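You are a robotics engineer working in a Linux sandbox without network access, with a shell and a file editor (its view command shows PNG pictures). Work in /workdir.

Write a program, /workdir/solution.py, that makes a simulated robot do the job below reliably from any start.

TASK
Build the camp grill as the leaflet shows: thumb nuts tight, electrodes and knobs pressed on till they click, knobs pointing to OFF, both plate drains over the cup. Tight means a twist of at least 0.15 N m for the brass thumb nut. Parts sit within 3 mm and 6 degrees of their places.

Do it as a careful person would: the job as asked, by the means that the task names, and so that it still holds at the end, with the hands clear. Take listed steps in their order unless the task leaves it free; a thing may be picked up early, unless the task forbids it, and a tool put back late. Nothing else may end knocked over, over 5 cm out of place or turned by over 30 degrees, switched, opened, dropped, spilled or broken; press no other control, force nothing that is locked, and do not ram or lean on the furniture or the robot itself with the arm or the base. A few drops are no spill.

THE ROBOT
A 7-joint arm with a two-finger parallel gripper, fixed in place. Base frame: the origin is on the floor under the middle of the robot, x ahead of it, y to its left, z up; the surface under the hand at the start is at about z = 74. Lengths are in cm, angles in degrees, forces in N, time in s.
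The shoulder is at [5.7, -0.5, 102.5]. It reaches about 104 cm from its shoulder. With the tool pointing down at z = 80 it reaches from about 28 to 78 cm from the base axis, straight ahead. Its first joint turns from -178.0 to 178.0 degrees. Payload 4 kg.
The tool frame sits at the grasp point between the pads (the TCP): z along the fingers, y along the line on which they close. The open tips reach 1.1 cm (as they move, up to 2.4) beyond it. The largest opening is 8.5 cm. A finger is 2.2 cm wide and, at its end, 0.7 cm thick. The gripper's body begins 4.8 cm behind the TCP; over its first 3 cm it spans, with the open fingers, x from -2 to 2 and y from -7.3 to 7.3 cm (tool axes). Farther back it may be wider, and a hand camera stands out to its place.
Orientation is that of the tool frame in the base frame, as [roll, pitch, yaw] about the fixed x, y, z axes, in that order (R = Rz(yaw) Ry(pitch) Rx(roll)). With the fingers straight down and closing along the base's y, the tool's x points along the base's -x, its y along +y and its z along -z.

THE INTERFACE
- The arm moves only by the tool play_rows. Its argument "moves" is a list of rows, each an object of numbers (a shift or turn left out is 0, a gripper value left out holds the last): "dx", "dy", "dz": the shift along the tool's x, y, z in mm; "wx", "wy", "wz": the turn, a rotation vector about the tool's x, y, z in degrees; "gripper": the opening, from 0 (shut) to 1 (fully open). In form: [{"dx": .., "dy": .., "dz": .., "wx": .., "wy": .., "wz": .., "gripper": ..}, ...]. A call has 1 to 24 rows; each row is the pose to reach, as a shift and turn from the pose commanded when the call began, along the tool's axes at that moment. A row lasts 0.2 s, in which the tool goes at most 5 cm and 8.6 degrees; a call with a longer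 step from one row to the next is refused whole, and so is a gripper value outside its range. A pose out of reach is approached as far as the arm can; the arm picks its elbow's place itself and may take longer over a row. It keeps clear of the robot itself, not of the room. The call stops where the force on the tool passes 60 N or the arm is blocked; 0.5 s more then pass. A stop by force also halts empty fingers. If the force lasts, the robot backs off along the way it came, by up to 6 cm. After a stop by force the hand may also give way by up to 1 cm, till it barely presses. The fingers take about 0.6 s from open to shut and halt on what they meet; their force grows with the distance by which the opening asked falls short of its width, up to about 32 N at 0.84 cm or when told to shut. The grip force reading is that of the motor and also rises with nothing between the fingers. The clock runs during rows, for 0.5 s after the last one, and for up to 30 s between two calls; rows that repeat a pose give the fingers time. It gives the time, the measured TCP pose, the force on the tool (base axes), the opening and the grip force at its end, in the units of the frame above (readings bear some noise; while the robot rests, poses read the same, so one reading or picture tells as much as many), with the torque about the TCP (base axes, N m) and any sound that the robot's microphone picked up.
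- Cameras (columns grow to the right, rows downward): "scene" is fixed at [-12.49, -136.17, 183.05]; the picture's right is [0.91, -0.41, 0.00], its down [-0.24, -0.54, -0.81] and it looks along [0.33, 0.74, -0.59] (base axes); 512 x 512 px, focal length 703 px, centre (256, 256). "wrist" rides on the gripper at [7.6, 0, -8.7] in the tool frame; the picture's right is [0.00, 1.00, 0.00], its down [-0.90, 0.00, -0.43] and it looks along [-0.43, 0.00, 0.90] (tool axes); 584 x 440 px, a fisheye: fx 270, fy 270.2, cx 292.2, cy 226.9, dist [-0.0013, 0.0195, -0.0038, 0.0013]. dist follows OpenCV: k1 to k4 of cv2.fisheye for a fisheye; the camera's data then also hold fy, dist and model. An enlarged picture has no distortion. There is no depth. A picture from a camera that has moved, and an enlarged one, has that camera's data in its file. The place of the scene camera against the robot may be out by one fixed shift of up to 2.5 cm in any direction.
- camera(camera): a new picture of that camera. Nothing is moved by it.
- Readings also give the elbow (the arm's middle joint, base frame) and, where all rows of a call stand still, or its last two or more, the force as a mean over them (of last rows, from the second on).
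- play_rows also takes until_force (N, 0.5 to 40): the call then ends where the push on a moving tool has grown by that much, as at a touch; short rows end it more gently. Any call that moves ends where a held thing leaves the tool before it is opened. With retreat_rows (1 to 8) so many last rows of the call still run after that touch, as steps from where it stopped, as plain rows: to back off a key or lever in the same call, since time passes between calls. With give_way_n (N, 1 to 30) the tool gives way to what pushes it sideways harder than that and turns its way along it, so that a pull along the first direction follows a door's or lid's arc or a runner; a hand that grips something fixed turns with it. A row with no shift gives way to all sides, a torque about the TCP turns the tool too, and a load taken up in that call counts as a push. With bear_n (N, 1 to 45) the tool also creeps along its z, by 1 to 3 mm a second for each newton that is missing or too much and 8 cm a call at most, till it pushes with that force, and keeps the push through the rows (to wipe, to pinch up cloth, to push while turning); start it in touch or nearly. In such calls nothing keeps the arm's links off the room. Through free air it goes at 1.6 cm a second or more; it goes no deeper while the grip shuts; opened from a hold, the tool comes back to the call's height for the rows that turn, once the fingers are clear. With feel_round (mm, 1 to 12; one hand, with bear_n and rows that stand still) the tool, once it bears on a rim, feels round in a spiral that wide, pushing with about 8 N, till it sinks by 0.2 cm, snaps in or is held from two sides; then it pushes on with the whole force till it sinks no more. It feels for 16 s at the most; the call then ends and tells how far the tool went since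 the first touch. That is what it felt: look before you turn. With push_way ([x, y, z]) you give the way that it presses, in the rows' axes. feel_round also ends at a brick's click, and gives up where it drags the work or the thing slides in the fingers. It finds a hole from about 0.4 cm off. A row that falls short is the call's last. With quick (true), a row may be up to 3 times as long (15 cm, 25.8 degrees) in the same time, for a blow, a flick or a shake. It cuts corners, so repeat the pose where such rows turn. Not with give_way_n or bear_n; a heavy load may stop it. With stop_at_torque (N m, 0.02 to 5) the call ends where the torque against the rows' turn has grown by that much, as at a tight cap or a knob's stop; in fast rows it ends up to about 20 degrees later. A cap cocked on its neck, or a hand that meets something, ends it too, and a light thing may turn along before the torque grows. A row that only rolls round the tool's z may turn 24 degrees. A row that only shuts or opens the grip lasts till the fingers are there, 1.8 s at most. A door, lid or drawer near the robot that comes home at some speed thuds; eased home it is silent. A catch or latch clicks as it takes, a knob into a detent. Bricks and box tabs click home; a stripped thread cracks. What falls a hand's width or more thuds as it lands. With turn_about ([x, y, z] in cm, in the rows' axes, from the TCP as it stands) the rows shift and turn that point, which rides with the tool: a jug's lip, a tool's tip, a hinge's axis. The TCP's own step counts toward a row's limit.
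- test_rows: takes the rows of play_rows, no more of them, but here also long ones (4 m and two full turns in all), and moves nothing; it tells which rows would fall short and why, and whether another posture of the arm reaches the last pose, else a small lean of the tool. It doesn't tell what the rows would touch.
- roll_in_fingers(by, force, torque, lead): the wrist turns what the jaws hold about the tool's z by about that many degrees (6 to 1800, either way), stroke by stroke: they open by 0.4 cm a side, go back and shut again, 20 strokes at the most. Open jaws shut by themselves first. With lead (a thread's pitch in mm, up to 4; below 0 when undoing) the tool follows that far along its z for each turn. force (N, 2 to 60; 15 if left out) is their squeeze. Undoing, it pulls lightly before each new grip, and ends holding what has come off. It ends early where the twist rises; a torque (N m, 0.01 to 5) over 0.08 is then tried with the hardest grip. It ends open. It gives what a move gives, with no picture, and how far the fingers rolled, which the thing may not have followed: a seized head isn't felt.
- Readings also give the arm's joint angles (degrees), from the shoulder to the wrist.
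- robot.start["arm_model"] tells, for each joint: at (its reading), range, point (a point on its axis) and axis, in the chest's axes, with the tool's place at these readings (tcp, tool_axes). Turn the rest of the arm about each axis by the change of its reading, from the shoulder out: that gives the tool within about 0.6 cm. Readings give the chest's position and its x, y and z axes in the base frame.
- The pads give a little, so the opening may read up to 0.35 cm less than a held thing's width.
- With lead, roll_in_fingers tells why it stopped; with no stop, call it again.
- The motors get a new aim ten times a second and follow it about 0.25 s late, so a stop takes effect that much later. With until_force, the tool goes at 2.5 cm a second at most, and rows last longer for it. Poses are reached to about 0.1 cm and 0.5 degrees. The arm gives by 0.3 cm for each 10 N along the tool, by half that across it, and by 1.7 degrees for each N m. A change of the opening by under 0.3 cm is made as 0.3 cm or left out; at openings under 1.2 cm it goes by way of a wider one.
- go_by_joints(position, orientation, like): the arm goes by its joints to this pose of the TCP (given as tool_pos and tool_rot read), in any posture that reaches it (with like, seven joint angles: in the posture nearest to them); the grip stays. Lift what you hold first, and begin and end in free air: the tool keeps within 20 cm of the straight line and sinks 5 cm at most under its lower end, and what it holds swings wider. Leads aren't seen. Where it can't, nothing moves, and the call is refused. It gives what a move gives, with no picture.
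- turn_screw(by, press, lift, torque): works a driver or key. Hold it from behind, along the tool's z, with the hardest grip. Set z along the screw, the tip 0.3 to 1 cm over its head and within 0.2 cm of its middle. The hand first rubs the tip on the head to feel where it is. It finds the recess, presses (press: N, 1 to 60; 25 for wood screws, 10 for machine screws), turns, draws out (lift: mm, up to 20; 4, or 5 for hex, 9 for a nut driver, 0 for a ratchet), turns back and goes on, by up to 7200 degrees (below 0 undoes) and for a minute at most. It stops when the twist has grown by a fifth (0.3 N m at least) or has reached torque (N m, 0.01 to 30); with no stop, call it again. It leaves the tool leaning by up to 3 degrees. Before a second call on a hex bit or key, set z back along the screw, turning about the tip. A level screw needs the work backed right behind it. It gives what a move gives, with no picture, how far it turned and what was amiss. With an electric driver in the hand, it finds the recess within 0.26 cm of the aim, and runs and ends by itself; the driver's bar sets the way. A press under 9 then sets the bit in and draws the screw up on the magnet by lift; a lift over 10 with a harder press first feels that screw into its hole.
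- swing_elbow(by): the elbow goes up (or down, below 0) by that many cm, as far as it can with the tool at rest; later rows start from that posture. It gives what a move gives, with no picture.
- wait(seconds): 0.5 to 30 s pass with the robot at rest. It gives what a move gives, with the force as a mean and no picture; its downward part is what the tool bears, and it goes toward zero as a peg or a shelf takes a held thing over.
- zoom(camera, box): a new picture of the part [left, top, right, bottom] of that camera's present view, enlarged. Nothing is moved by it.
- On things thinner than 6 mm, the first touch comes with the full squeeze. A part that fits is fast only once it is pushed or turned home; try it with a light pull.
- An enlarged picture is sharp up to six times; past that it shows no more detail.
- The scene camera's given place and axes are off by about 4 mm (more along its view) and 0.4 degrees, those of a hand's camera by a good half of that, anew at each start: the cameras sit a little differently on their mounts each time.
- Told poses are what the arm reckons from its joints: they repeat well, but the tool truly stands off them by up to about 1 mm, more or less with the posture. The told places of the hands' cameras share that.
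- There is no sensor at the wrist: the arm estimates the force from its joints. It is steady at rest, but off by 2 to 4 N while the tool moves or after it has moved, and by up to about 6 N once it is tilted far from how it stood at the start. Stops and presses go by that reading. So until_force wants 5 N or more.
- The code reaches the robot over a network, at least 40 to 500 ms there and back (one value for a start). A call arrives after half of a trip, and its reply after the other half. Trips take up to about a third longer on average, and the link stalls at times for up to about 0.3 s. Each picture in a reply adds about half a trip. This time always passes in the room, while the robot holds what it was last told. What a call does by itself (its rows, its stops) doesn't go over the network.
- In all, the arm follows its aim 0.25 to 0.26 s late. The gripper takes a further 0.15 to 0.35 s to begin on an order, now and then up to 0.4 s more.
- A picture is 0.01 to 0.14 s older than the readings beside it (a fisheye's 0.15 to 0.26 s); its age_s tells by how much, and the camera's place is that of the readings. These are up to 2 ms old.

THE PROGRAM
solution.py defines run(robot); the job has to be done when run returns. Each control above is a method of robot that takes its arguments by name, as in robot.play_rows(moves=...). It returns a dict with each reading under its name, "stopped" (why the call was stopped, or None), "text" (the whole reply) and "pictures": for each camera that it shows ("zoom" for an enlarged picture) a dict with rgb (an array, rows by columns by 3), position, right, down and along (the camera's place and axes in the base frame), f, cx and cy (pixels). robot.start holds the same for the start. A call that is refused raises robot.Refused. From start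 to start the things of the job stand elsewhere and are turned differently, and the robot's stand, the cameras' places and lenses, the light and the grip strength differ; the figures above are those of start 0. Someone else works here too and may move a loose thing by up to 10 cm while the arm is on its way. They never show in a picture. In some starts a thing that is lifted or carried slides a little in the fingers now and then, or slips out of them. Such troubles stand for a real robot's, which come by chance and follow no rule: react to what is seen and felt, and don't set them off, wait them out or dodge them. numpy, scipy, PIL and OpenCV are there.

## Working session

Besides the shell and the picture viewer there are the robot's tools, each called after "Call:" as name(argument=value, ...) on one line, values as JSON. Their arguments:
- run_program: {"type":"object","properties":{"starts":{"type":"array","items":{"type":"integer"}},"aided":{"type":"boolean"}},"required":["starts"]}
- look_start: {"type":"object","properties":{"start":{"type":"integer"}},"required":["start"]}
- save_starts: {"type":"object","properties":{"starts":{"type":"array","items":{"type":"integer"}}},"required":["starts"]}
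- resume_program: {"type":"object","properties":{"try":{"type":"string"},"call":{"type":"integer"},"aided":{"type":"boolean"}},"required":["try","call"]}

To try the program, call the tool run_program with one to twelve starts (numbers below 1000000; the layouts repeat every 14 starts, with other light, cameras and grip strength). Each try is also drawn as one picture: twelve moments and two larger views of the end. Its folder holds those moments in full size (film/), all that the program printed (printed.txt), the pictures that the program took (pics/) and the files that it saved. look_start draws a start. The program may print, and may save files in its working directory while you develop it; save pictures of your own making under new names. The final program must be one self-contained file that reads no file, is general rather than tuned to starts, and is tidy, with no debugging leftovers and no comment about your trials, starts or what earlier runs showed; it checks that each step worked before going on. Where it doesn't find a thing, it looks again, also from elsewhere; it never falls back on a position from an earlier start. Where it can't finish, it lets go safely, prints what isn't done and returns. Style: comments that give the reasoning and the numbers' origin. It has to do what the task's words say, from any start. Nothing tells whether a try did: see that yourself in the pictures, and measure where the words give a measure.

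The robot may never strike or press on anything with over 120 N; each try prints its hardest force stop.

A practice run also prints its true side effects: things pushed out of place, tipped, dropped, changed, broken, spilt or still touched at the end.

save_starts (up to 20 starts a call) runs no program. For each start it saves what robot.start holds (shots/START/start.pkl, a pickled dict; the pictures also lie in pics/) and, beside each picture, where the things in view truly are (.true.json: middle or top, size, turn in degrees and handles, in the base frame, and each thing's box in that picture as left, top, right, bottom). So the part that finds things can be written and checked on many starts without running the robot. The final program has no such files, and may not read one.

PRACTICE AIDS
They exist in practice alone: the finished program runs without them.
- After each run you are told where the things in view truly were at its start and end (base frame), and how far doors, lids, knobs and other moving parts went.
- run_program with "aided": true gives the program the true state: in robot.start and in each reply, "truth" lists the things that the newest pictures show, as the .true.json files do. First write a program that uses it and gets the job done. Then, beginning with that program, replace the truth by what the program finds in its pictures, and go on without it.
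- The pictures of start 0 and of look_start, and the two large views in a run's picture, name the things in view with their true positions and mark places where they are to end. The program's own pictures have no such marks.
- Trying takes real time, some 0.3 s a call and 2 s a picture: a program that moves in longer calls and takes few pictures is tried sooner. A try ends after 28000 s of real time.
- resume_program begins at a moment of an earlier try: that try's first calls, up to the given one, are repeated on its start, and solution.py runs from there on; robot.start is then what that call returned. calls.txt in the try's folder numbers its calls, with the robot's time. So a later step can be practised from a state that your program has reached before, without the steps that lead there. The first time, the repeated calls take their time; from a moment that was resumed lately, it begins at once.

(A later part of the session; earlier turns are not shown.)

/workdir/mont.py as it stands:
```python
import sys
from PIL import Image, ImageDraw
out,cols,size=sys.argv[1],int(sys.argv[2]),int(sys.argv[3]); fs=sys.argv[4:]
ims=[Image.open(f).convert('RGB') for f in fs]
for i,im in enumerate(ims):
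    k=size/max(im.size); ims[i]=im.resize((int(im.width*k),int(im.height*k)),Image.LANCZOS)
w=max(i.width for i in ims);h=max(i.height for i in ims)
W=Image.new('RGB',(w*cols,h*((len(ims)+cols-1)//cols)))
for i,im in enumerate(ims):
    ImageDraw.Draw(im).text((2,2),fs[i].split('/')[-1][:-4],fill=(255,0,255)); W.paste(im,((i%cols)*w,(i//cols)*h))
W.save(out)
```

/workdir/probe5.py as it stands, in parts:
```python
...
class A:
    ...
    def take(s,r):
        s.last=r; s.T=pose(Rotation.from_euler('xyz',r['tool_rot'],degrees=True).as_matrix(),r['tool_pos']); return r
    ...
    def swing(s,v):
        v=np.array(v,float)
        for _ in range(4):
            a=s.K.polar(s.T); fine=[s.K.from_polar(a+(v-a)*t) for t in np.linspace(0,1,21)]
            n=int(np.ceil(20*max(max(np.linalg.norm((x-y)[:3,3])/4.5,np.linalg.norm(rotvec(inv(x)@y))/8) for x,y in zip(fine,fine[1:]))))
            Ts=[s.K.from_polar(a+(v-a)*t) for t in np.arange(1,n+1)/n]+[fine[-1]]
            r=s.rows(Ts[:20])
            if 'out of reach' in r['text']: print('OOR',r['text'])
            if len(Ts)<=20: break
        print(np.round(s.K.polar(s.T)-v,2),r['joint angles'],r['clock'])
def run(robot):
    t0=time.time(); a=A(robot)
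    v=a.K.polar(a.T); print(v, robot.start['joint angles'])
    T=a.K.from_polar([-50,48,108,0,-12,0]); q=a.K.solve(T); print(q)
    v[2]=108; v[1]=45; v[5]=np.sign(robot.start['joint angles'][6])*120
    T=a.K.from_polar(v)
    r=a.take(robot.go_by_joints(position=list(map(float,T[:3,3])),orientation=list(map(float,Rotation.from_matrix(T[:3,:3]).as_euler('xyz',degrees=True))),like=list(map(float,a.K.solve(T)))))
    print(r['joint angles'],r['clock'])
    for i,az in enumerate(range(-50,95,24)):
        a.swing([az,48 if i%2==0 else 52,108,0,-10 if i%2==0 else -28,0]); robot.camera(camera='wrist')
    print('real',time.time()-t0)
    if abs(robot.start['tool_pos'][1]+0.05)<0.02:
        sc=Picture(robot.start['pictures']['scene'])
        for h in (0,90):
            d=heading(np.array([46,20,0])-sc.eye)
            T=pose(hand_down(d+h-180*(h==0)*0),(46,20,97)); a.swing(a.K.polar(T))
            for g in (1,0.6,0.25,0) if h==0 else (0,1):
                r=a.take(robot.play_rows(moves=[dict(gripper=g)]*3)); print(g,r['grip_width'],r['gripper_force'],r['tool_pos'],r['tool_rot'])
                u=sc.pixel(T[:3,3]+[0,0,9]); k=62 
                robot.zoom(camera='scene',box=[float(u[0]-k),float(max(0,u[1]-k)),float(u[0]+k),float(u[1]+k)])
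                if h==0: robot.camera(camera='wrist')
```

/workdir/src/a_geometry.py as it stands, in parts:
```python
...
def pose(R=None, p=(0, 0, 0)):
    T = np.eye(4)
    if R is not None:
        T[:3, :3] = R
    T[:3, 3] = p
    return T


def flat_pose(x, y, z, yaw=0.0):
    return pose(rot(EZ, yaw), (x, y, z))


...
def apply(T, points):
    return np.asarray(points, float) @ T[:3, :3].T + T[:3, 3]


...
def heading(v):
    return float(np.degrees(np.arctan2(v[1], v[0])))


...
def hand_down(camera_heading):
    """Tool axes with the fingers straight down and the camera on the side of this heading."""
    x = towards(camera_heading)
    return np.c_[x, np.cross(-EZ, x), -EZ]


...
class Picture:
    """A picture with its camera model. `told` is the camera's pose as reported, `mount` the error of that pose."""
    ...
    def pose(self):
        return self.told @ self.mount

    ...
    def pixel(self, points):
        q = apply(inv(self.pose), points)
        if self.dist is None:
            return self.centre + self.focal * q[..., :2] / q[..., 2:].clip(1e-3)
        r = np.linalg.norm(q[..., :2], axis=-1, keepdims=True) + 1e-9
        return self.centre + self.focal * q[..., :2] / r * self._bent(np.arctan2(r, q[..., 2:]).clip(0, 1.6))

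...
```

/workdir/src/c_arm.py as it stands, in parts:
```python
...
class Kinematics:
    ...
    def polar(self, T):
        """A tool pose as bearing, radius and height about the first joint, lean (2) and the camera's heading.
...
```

View /workdir/pics/m1.png

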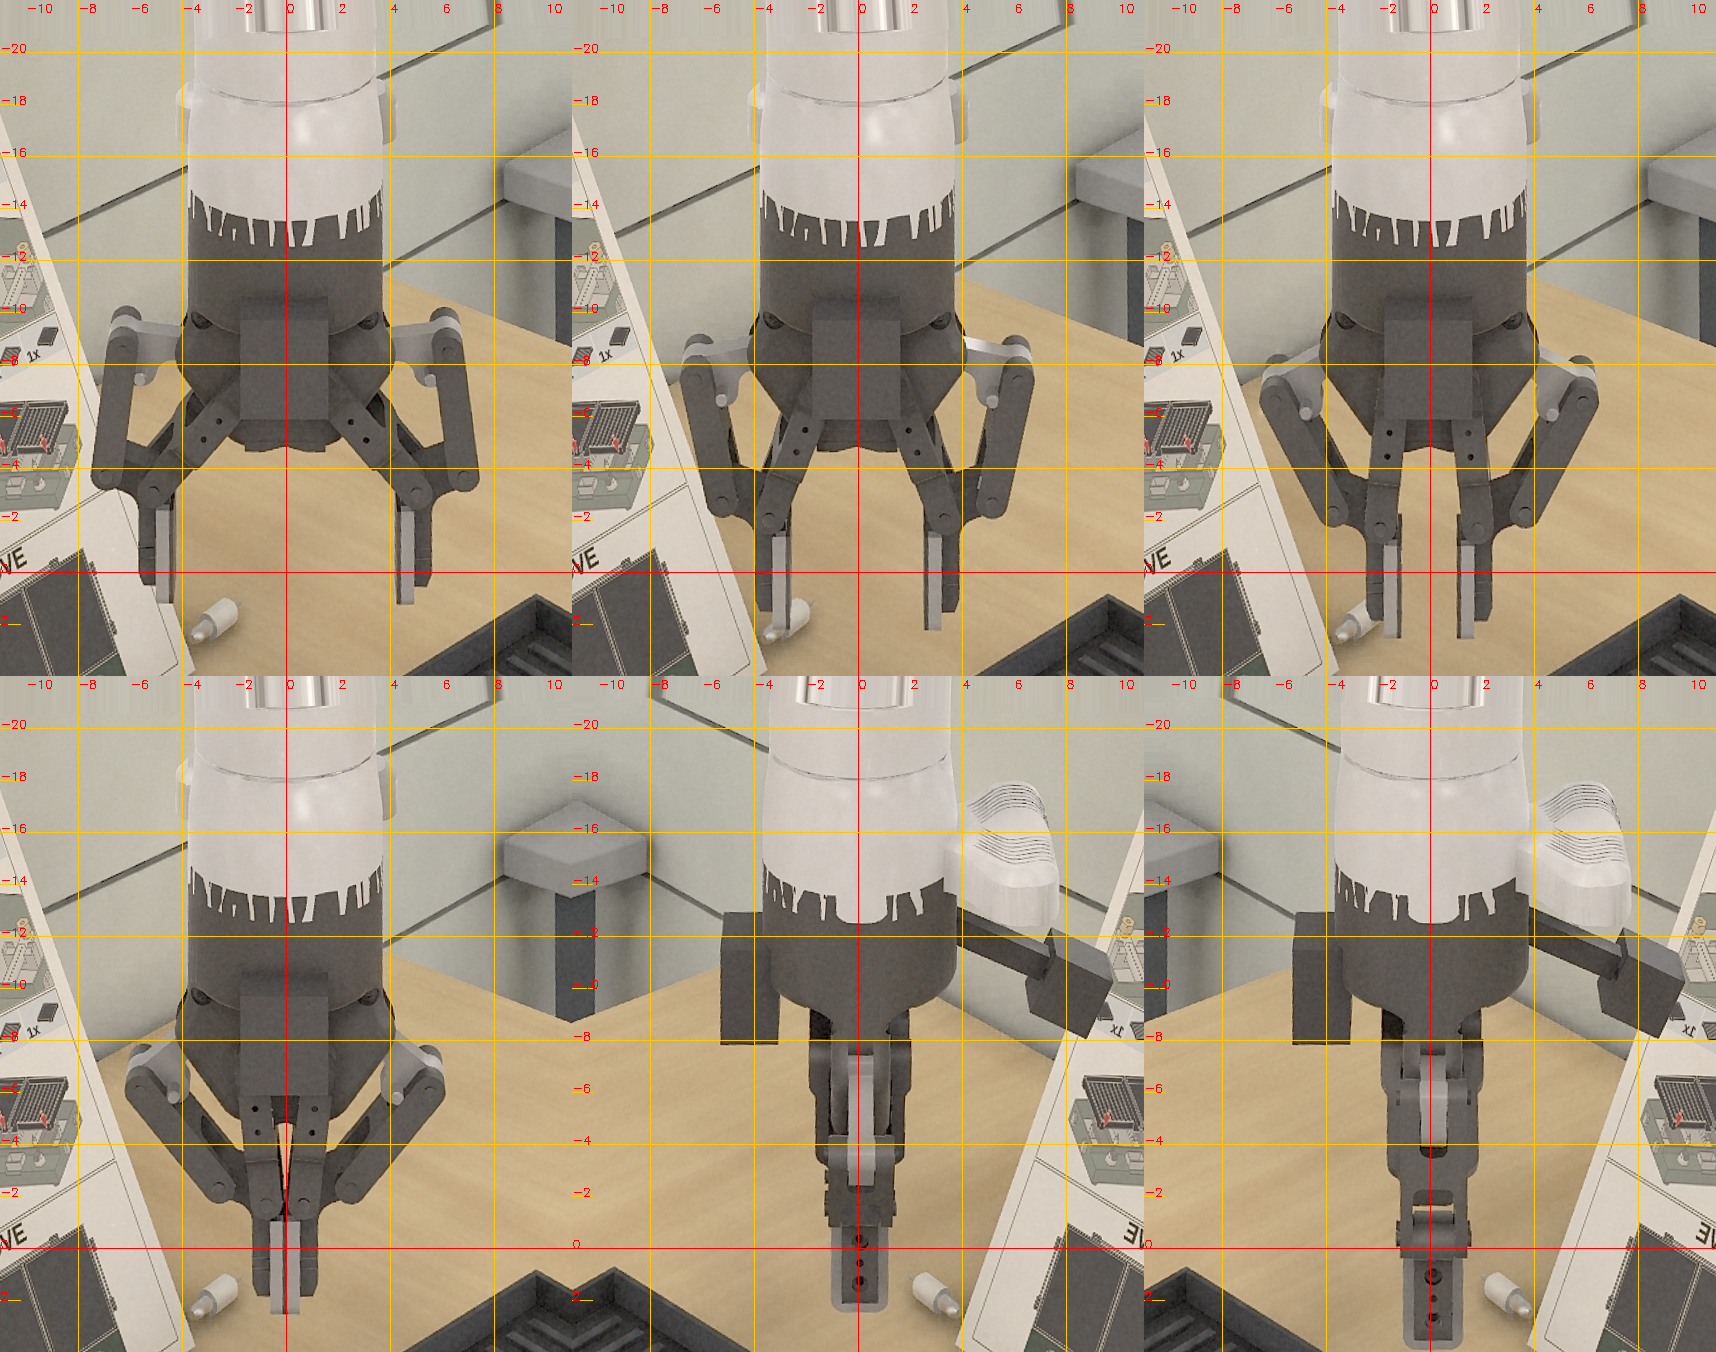

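```bash
cd /workdir && P=runs/008_start3/pics; python3 mont.py pics/m1.png 3 584 $P/008_wrist.png $P/010_wrist.png $P/013_wrist.png $P/015_wrist.png $P/017_wrist.png $P/020_wrist.png $P/028_wrist.png $P/031_wrist.png $P/035_wrist.png
```

```text
(no output)
```

View /workdir/pics/m1.png

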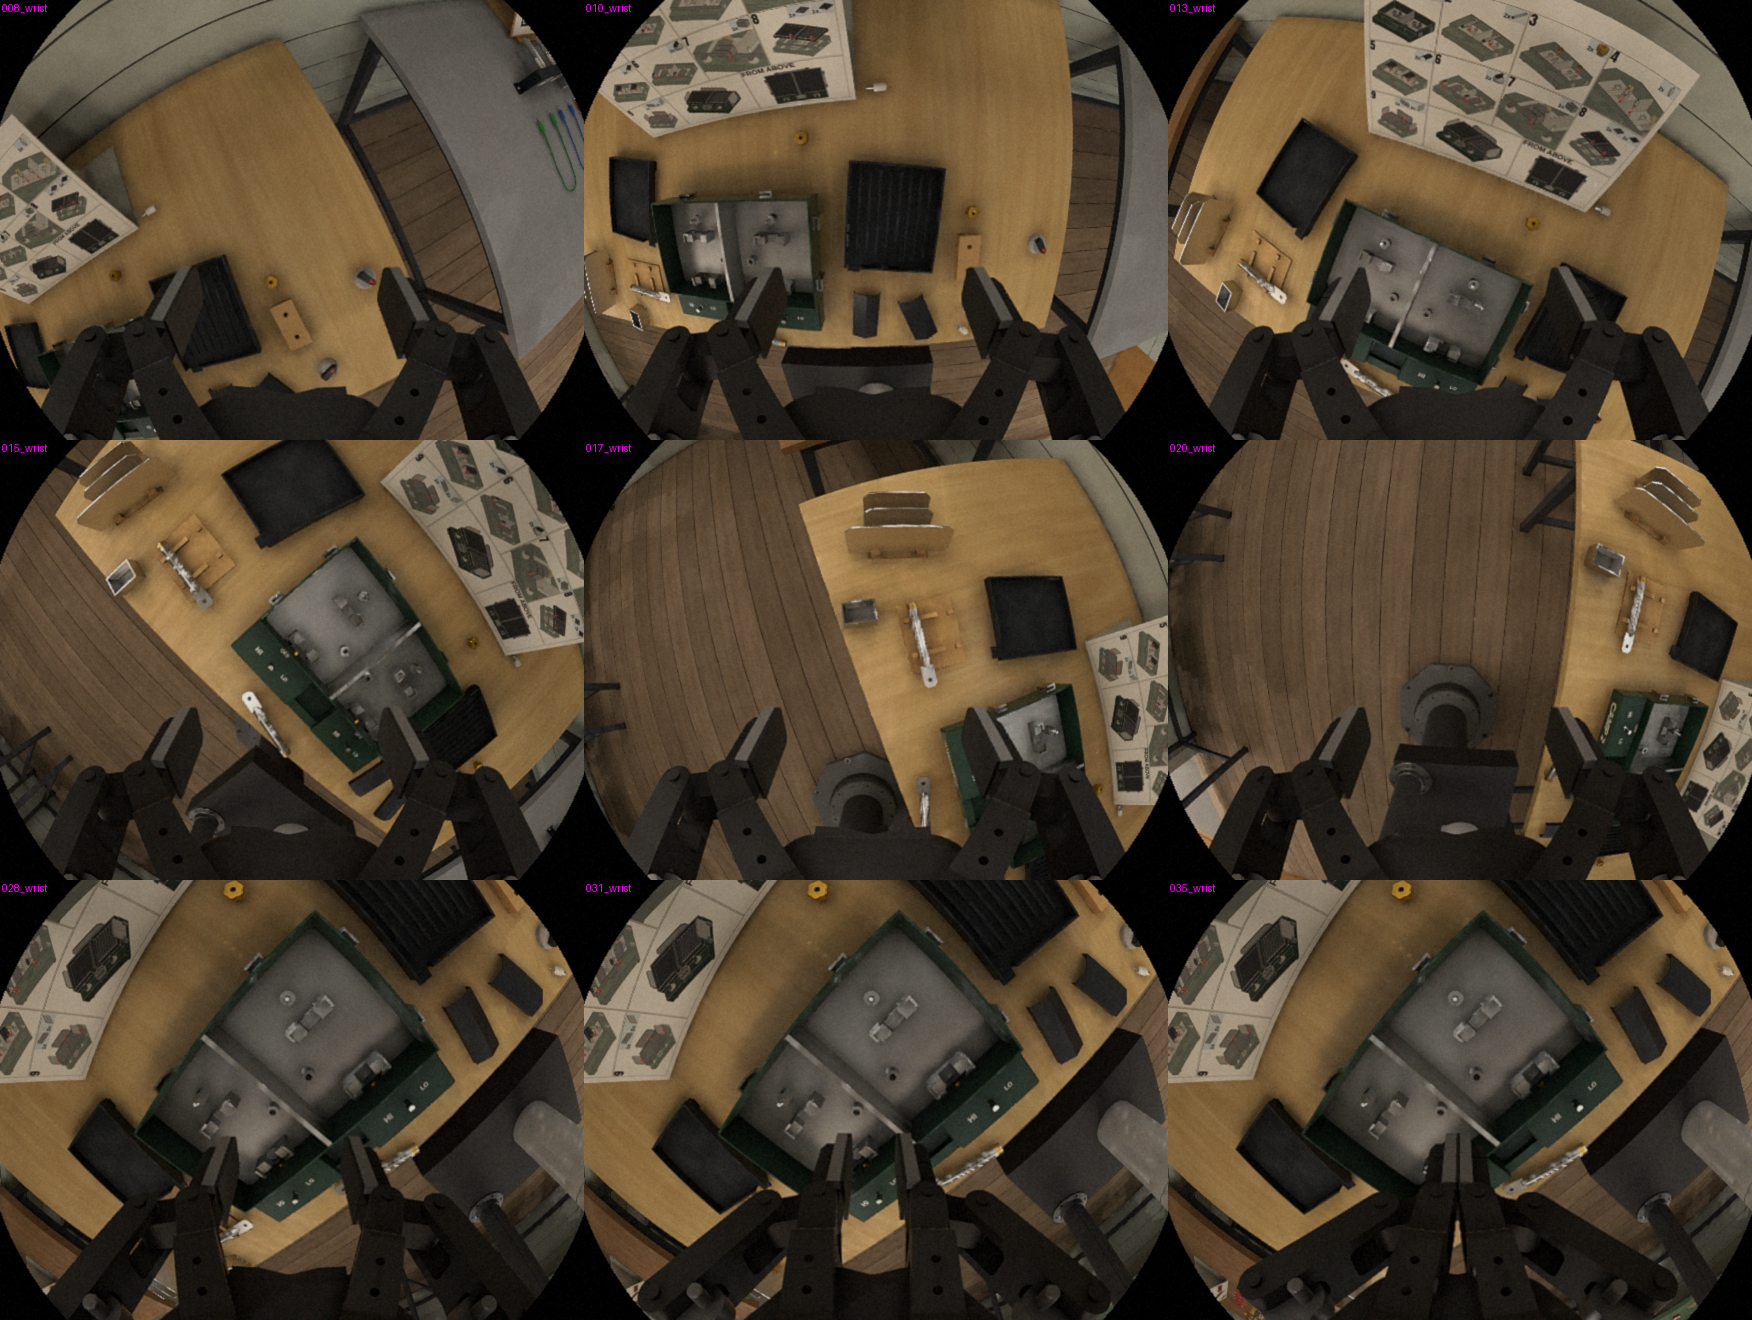

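```bash
cd /workdir
python3 - <<'EOF'
s=open('/workdir/probe5.py').read()
s=s[:s.index("    print('real'")]
s=s.replace("print(np.round(s.K.polar(s.T)-v,2),r['joint angles'],r['clock'])","pass").replace("; print(q)","").replace("print(v, robot.start['joint angles'])","pass").replace("    print(r['joint angles'],r['clock'])\n","")
s=s.replace("robot.camera(camera='wrist')","rec(a,'survey',robot.camera(camera='wrist'))")
s+='''
    b=[t for t in robot.start['truth'] if t['name']=='green fire box'][0]
    B=flat_pose(*b['centre'][:2],74,b['yaw']); C=apply(B,[0,0,5])
    w0=Picture(robot.start['pictures']['wrist']); HC=inv(pose(Rotation.from_euler('xyz',robot.start['tool_rot'],degrees=True).as_matrix(),robot.start['tool_pos']))@w0.told
    def zoom(P,tag):
        w0.told=a.T@HC; u=w0.pixel(P); lo=np.maximum(u.min(0),0); hi=np.minimum(u.max(0),[584,440])
        rec(a,tag,robot.zoom(camera='wrist',box=[float(x) for x in (*lo,*hi)]))
    az=heading(C-a.K.column)
    for h,lean in ((0,0),(120,0),(0,-25),(-120,0)):
        R=rot(EZ,az)@rot(EY,lean)@hand_down(h); eye=C-(R@rot(EY,-12)@EZ)*(34 if lean==0 else 38)
        T=pose(R,eye-R@HC[:3,3]); a.swing(a.K.polar(T)); a.take(robot.wait(seconds=.5))
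        zoom(apply(B,[[x,y,z] for x in (-16.5,16.5) for y in (-12.5,12.5) for z in (2,7)]),'cal')
    for g in (1,0.6,0.25):
        a.take(robot.play_rows(moves=[dict(gripper=g)]*2))
        k=a.last['grip_width']/2+1.5
        zoom(apply(a.T,[[x,y,z] for x in (-1.5,1.5) for y in (-k,k) for z in (-2,3)]),'pad')
    pickle.dump((REC,robot.start),open('rec.pkl','wb'))
REC=[]
def rec(a,tag,r): REC.append((tag,list(r['pictures'].values())[0],a.T.copy(),a.last['grip_width'],a.last['joint angles']))
'''
open('/workdir/probe6.py','w').write(s)
EOF
cp probe6.py solution.py
```

```text
(no output)
```

Call:
run_program(starts=[14,15,16,17,18,19,20], aided=true)

```text
start 14: the program ran to its end; ended at 50 s after 34 calls; force stops 0; side effects: none; picture: runs/009_start14/film.png
truly, at the start (base frame, cm): green fire box middle [43.0, 5.0, 77.7], turned -90.0 degrees; burner tube middle [26.4, 6.8, 74.9], turned -11.0 degrees; heat tent middle [33.0, -16.9, 75.1], turned -78.0 degrees; flat cooking plate middle [55.4, 33.3, 75.3], turned -84.0 degrees; burner tube middle [38.5, 33.6, 75.5], turned -176.0 degrees; heat tent middle [42.9, -46.3, 75.1], turned -10.0 degrees; ribbed cooking plate middle [66.3, -34.7, 75.3], turned 45.0 degrees; side wind guard middle [49.2, 55.3, 78.6], turned -17.0 degrees; side wind guard middle [48.2, 51.9, 78.6], turned -17.0 degrees; back wind guard middle [47.2, 48.6, 78.6], turned -17.0 degrees; drip cup middle [30.3, 54.8, 75.8], turned 116.0 degrees; brass thumb nut middle [34.9, -24.5, 75.0], turned 135.0 degrees; spark electrode middle [45.1, -15.0, 74.6], turned -176.0 degrees; grey gas knob middle [28.0, -28.6, 75.4], turned -50.0 degrees; brass thumb nut middle [61.9, 4.7, 75.0], turned -63.0 degrees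; spark electrode middle [59.9, -10.3, 74.6], turned -27.0 degrees
truly, at the end (base frame, cm): green fire box middle [43.0, 5.0, 77.7], turned -90.0 degrees; burner tube middle [26.4, 6.8, 74.9], turned -11.0 degrees; heat tent middle [33.0, -16.9, 75.1], turned -78.0 degrees; flat cooking plate middle [55.4, 33.3, 75.3], turned -84.0 degrees; burner tube middle [38.5, 33.6, 75.5], turned -176.0 degrees; heat tent middle [42.9, -46.3, 75.1], turned -10.0 degrees; ribbed cooking plate middle [66.3, -34.7, 75.3], turned 45.0 degrees; side wind guard middle [49.2, 55.3, 78.6], turned -17.0 degrees; side wind guard middle [48.2, 51.9, 78.6], turned -17.0 degrees; back wind guard middle [47.2, 48.6, 78.6], turned -17.0 degrees; drip cup middle [30.3, 54.8, 75.8], turned 116.0 degrees; brass thumb nut middle [34.9, -24.5, 75.0], turned 135.0 degrees; spark electrode middle [45.1, -15.0, 74.6], turned -176.0 degrees; grey gas knob middle [28.0, -28.6, 75.4], turned -50.0 degrees; brass thumb nut middle [61.9, 4.7, 75.0], turned -63.0 degrees; spark electrode middle [59.9, -10.3, 74.6], turned -27.0 degrees

start 15: the program ran to its end; ended at 53 s after 34 calls; force stops 0; side effects: none; picture: runs/009_start15/film.png
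truly, at the start (base frame, cm): green fire box middle [42.8, 34.2, 77.7], turned -147.0 degrees; burner tube middle [13.1, 42.8, 75.5], turned -145.0 degrees; heat tent middle [70.2, -12.4, 75.1], turned -90.0 degrees; flat cooking plate middle [28.4, 61.2, 75.3], turned -139.0 degrees; burner tube middle [17.1, 45.7, 75.5], turned -145.0 degrees; heat tent middle [59.7, -3.6, 75.1], turned -77.0 degrees; ribbed cooking plate middle [65.5, 16.9, 75.3], turned -38.0 degrees; side wind guard middle [10.1, 71.2, 78.6], turned 45.0 degrees; side wind guard middle [12.6, 68.7, 78.6], turned 45.0 degrees; back wind guard middle [15.1, 66.3, 78.6], turned 45.0 degrees; drip cup middle [3.1, 58.7, 75.8], turned 59.0 degrees; brass thumb nut middle [55.7, 3.3, 75.0], turned -36.0 degrees; spark electrode middle [49.1, 13.0, 74.6], turned -94.0 degrees; grey gas knob middle [87.3, 1.2, 75.4], turned -66.0 degrees; brass thumb nut middle [76.9, 7.8, 75.0], turned -74.0 degrees; spark electrode middle [73.1, 28.8, 74.6], turned -44.0 degrees
truly, at the end (base frame, cm): green fire box middle [42.8, 34.2, 77.7], turned -147.0 degrees; burner tube middle [13.1, 42.8, 75.5], turned -145.0 degrees; heat tent middle [70.2, -12.4, 75.1], turned -90.0 degrees; flat cooking plate middle [28.4, 61.2, 75.3], turned -139.0 degrees; burner tube middle [17.1, 45.7, 75.5], turned -145.0 degrees; heat tent middle [59.7, -3.6, 75.1], turned -77.0 degrees; ribbed cooking plate middle [65.5, 16.9, 75.3], turned -38.0 degrees; side wind guard middle [10.1, 71.2, 78.6], turned 45.0 degrees; side wind guard middle [12.6, 68.7, 78.6], turned 45.0 degrees; back wind guard middle [15.1, 66.3, 78.6], turned 45.0 degrees; drip cup middle [3.1, 58.7, 75.8], turned 59.0 degrees; brass thumb nut middle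 [55.7, 3.3, 75.0], turned -36.0 degrees; spark electrode middle [49.1, 13.0, 74.6], turned -94.0 degrees; grey gas knob middle [87.3, 1.2, 75.4], turned -66.0 degrees; brass thumb nut middle [76.9, 7.8, 75.0], turned -74.0 degrees; spark electrode middle [73.1, 28.8, 74.6], turned -44.0 degrees

start 16: the program ran to its end; ended at 44 s after 33 calls; force stops 0; side effects: none; picture: runs/009_start16/film.png
truly, at the start (base frame, cm): green fire box middle [48.1, 9.2, 77.7], turned -87.0 degrees; burner tube middle [32.4, 37.8, 75.5], turned 172.0 degrees; heat tent middle [33.8, -17.6, 75.1], turned -120.0 degrees; flat cooking plate middle [53.7, 36.7, 75.3], turned -93.0 degrees; burner tube middle [37.4, 37.1, 75.5], turned 172.0 degrees; heat tent middle [36.6, -30.8, 75.1], turned -179.0 degrees; ribbed cooking plate middle [52.7, -20.1, 75.3], turned -94.0 degrees; side wind guard middle [47.5, 57.6, 78.6], turned 25.0 degrees; side wind guard middle [49.0, 54.5, 78.6], turned 25.0 degrees; back wind guard middle [50.5, 51.3, 78.6], turned 25.0 degrees; drip cup middle [34.0, 62.1, 75.8], turned 105.0 degrees; brass thumb nut middle [74.5, -16.5, 75.0], turned -91.0 degrees; spark electrode middle [77.7, -11.1, 74.6], turned 10.0 degrees; grey gas knob middle [56.5, -35.8, 75.4], turned -132.0 degrees; brass thumb nut middle [66.0, -38.3, 75.0], turned -32.0 degrees; spark electrode middle [29.4, -33.1, 74.6], turned 81.0 degrees
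truly, at the end (base frame, cm): green fire box middle [48.1, 9.2, 77.7], turned -87.0 degrees; burner tube middle [32.4, 37.8, 75.5], turned 172.0 degrees; heat tent middle [33.8, -17.6, 75.1], turned -120.0 degrees; flat cooking plate middle [53.7, 36.7, 75.3], turned -93.0 degrees; burner tube middle [37.4, 37.1, 75.5], turned 172.0 degrees; heat tent middle [36.6, -30.8, 75.1], turned -179.0 degrees; ribbed cooking plate middle [52.7, -20.1, 75.3], turned -94.0 degrees; side wind guard middle [47.5, 57.6, 78.6], turned 25.0 degrees; side wind guard middle [49.0, 54.5, 78.6], turned 25.0 degrees; back wind guard middle [50.5, 51.3, 78.6], turned 25.0 degrees; drip cup middle [34.0, 62.1, 75.8], turned 105.0 degrees; brass thumb nut middle [74.5, -16.5, 75.0], turned -91.0 degrees; spark electrode middle [77.7, -11.1, 74.6], turned 10.0 degrees; grey gas knob middle [56.5, -35.8, 75.4], turned -132.0 degrees; spark electrode middle [29.4, -33.1, 74.6], turned 81.0 degrees; grey gas knob middle [43.2, -45.5, 75.4], turned 10.0 degrees

start 17: the program ran to its end; ended at 48 s after 34 calls; force stops 0; side effects: none; picture: runs/009_start17/film.png
truly, at the start (base frame, cm): green fire box middle [43.6, 23.7, 77.7], turned -93.0 degrees; burner tube middle [33.8, 53.9, 75.5], turned 173.0 degrees; heat tent middle [30.9, 1.1, 75.1], turned -96.0 degrees; flat cooking plate middle [56.0, 52.1, 75.3], turned -103.0 degrees; burner tube middle [24.7, 25.5, 74.9], turned -14.0 degrees; heat tent middle [29.7, -9.0, 75.1], turned -68.0 degrees; ribbed cooking plate middle [49.0, -4.2, 75.3], turned -96.0 degrees; side wind guard middle [38.5, 78.4, 78.6], turned -17.0 degrees; side wind guard middle [37.5, 75.1, 78.6], turned -17.0 degrees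; back wind guard middle [36.4, 71.8, 78.6], turned -17.0 degrees; drip cup middle [25.9, 62.2, 75.8], turned 167.0 degrees; brass thumb nut middle [63.3, 9.9, 75.0], turned -58.0 degrees; spark electrode middle [25.2, -18.8, 74.6], turned -135.0 degrees; grey gas knob middle [43.7, -32.2, 75.4], turned 123.0 degrees; brass thumb nut middle [50.2, -17.8, 75.0], turned 152.0 degrees; spark electrode middle [71.0, -2.3, 74.6], turned 93.0 degrees
truly, at the end (base frame, cm): green fire box middle [43.6, 23.7, 77.7], turned -93.0 degrees; burner tube middle [33.8, 53.9, 75.5], turned 173.0 degrees; heat tent middle [30.9, 1.1, 75.1], turned -96.0 degrees; flat cooking plate middle [56.0, 52.1, 75.3], turned -103.0 degrees; burner tube middle [24.7, 25.5, 74.9], turned -14.0 degrees; heat tent middle [29.7, -9.0, 75.1], turned -68.0 degrees; ribbed cooking plate middle [49.0, -4.2, 75.3], turned -96.0 degrees; side wind guard middle [38.5, 78.4, 78.6], turned -17.0 degrees; side wind guard middle [37.5, 75.1, 78.6], turned -17.0 degrees; back wind guard middle [36.4, 71.8, 78.6], turned -17.0 degrees; drip cup middle [25.9, 62.2, 75.8], turned 167.0 degrees; brass thumb nut middle [63.3, 9.9, 75.0], turned -58.0 degrees; spark electrode middle [25.2, -18.8, 74.6], turned -135.0 degrees; grey gas knob middle [43.7, -32.2, 75.4], turned 123.0 degrees; brass thumb nut middle [50.2, -17.8, 75.0], turned 152.0 degrees; spark electrode middle [71.0, -2.3, 74.6], turned 93.0 degrees

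start 18: the program ran to its end; ended at 51 s after 34 calls; force stops 0; side effects: none; picture: runs/009_start18/film.png
truly, at the start (base frame, cm): green fire box middle [43.0, 15.0, 77.7], turned -90.0 degrees; burner tube middle [29.0, 40.8, 75.5], turned 177.0 degrees; heat tent middle [45.1, -14.4, 75.1], turned -148.0 degrees; flat cooking plate middle [52.7, 44.5, 75.3], turned -94.0 degrees; burner tube middle [34.0, 40.5, 75.5], turned 177.0 degrees; heat tent middle [31.3, -15.1, 75.1], turned 117.0 degrees; ribbed cooking plate middle [69.2, -30.1, 75.3], turned 127.0 degrees; side wind guard middle [43.6, 63.6, 78.6], turned 7.0 degrees; side wind guard middle [44.0, 60.1, 78.6], turned 7.0 degrees; back wind guard middle [44.5, 56.6, 78.6], turned 7.0 degrees; drip cup middle [42.3, 71.1, 75.8], turned 158.0 degrees; brass thumb nut middle [32.5, -32.2, 75.0], turned -133.0 degrees; spark electrode middle [36.3, -5.7, 74.6], turned 97.0 degrees; grey gas knob middle [29.4, -25.4, 75.4], turned 29.0 degrees; brass thumb nut middle [53.0, -11.4, 75.0], turned -14.0 degrees; spark electrode middle [57.0, -4.8, 74.6], turned 129.0 degrees
truly, at the end (base frame, cm): green fire box middle [43.0, 15.0, 77.7], turned -90.0 degrees; burner tube middle [29.0, 40.8, 75.5], turned 177.0 degrees; heat tent middle [45.1, -14.4, 75.1], turned -148.0 degrees; flat cooking plate middle [52.7, 44.5, 75.3], turned -94.0 degrees; burner tube middle [34.0, 40.5, 75.5], turned 177.0 degrees; heat tent middle [31.3, -15.1, 75.1], turned 117.0 degrees; ribbed cooking plate middle [69.2, -30.1, 75.3], turned 127.0 degrees; side wind guard middle [43.6, 63.6, 78.6], turned 7.0 degrees; side wind guard middle [44.0, 60.1, 78.6], turned 7.0 degrees;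 back wind guard middle [44.5, 56.6, 78.6], turned 7.0 degrees; drip cup middle [42.3, 71.1, 75.8], turned 158.0 degrees; brass thumb nut middle [32.5, -32.2, 75.0], turned -133.0 degrees; spark electrode middle [36.3, -5.7, 74.6], turned 97.0 degrees; grey gas knob middle [29.4, -25.4, 75.4], turned 29.0 degrees; brass thumb nut middle [53.0, -11.4, 75.0], turned -14.0 degrees; spark electrode middle [57.0, -4.8, 74.6], turned 129.0 degrees

start 19: the program ran to its end; ended at 45 s after 34 calls; force stops 0; side effects: none; picture: runs/009_start19/film.png
truly, at the start (base frame, cm): green fire box middle [44.1, 39.0, 77.7], turned 41.0 degrees; burner tube middle [12.2, 41.0, 75.5], turned -141.0 degrees; heat tent middle [47.9, 9.5, 75.1], turned -65.0 degrees; flat cooking plate middle [28.1, 60.3, 75.3], turned 38.0 degrees; burner tube middle [16.0, 44.2, 75.5], turned -141.0 degrees; heat tent middle [56.7, 2.9, 75.1], turned -39.0 degrees; ribbed cooking plate middle [64.3, 19.1, 75.3], turned 130.0 degrees; side wind guard middle [12.1, 76.4, 78.6], turned 27.0 degrees; side wind guard middle [13.7, 73.3, 78.6], turned 27.0 degrees; back wind guard middle [15.3, 70.2, 78.6], turned 27.0 degrees; drip cup middle [0.0, 61.6, 75.8], turned 148.0 degrees; brass thumb nut middle [88.2, 28.9, 75.0], turned -55.0 degrees; spark electrode middle [72.3, 30.6, 74.6], turned -89.0 degrees; grey gas knob middle [76.8, -7.0, 75.4], turned -68.0 degrees; brass thumb nut middle [61.8, 32.6, 75.0], turned 89.0 degrees; spark electrode middle [63.4, -5.0, 74.6], turned 136.0 degrees
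truly, at the end (base frame, cm): green fire box middle [44.1, 39.0, 77.7], turned 41.0 degrees; burner tube middle [12.2, 41.0, 75.5], turned -141.0 degrees; heat tent middle [47.9, 9.5, 75.1], turned -65.0 degrees; flat cooking plate middle [28.1, 60.3, 75.3], turned 38.0 degrees; burner tube middle [16.0, 44.2, 75.5], turned -141.0 degrees; heat tent middle [56.7, 2.9, 75.1], turned -39.0 degrees; ribbed cooking plate middle [64.3, 19.1, 75.3], turned 130.0 degrees; side wind guard middle [12.1, 76.4, 78.6], turned 27.0 degrees; side wind guard middle [13.7, 73.3, 78.6], turned 27.0 degrees; back wind guard middle [15.3, 70.2, 78.6], turned 27.0 degrees; drip cup middle [0.0, 61.6, 75.8], turned 148.0 degrees; brass thumb nut middle [88.2, 28.9, 75.0], turned -55.0 degrees; spark electrode middle [72.3, 30.6, 74.6], turned -89.0 degrees; grey gas knob middle [76.8, -7.0, 75.4], turned -68.0 degrees; brass thumb nut middle [61.8, 32.6, 75.0], turned 89.0 degrees; spark electrode middle [63.4, -5.0, 74.6], turned 136.0 degrees

start 20: the program ran to its end; ended at 60 s after 35 calls; force stops 0; side effects: none; picture: runs/009_start20/film.png
truly, at the start (base frame, cm): green fire box middle [48.6, -6.6, 77.7], turned -90.0 degrees; burner tube middle [72.0, 14.6, 74.9], turned 1.0 degrees; heat tent middle [41.4, -28.9, 75.1], turned -90.0 degrees; flat cooking plate middle [58.8, 19.7, 75.3], turned -93.0 degrees; burner tube middle [44.7, 20.0, 75.5], turned 180.0 degrees; heat tent middle [41.2, -35.5, 75.1], turned -90.0 degrees; ribbed cooking plate middle [70.9, -41.3, 75.3], turned -95.0 degrees; side wind guard middle [59.8, 38.4, 78.6], turned -5.0 degrees; side wind guard middle [59.5, 34.9, 78.6], turned -5.0 degrees; back wind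 guard middle [59.3, 31.4, 78.6], turned -5.0 degrees; drip cup middle [45.4, 44.8, 75.8], turned -128.0 degrees; brass thumb nut middle [58.8, -58.4, 75.0], turned -111.0 degrees; spark electrode middle [43.2, -42.0, 74.6], turned 95.0 degrees; grey gas knob middle [36.0, -42.5, 75.4], turned 76.0 degrees; brass thumb nut middle [55.4, -34.9, 75.0], turned -167.0 degrees; spark electrode middle [46.4, -54.6, 74.6], turned -79.0 degrees
truly, at the end (base frame, cm): green fire box middle [48.6, -6.6, 77.7], turned -90.0 degrees; burner tube middle [72.0, 14.6, 74.9], turned 1.0 degrees; heat tent middle [41.4, -28.9, 75.1], turned -90.0 degrees; flat cooking plate middle [58.8, 19.7, 75.3], turned -93.0 degrees; burner tube middle [44.7, 20.0, 75.5], turned 180.0 degrees; heat tent middle [41.2, -35.5, 75.1], turned -90.0 degrees; ribbed cooking plate middle [70.9, -41.3, 75.3], turned -95.0 degrees; side wind guard middle [59.8, 38.4, 78.6], turned -5.0 degrees; side wind guard middle [59.5, 34.9, 78.6], turned -5.0 degrees; back wind guard middle [59.3, 31.4, 78.6], turned -5.0 degrees; drip cup middle [45.4, 44.8, 75.8], turned -128.0 degrees; brass thumb nut middle [58.8, -58.4, 75.0], turned -111.0 degrees; spark electrode middle [43.2, -42.0, 74.6], turned 95.0 degrees; grey gas knob middle [36.0, -42.5, 75.4], turned 76.0 degrees; brass thumb nut middle [55.4, -34.9, 75.0], turned -167.0 degrees; spark electrode middle [46.4, -54.6, 74.6], turned -79.0 degrees
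```

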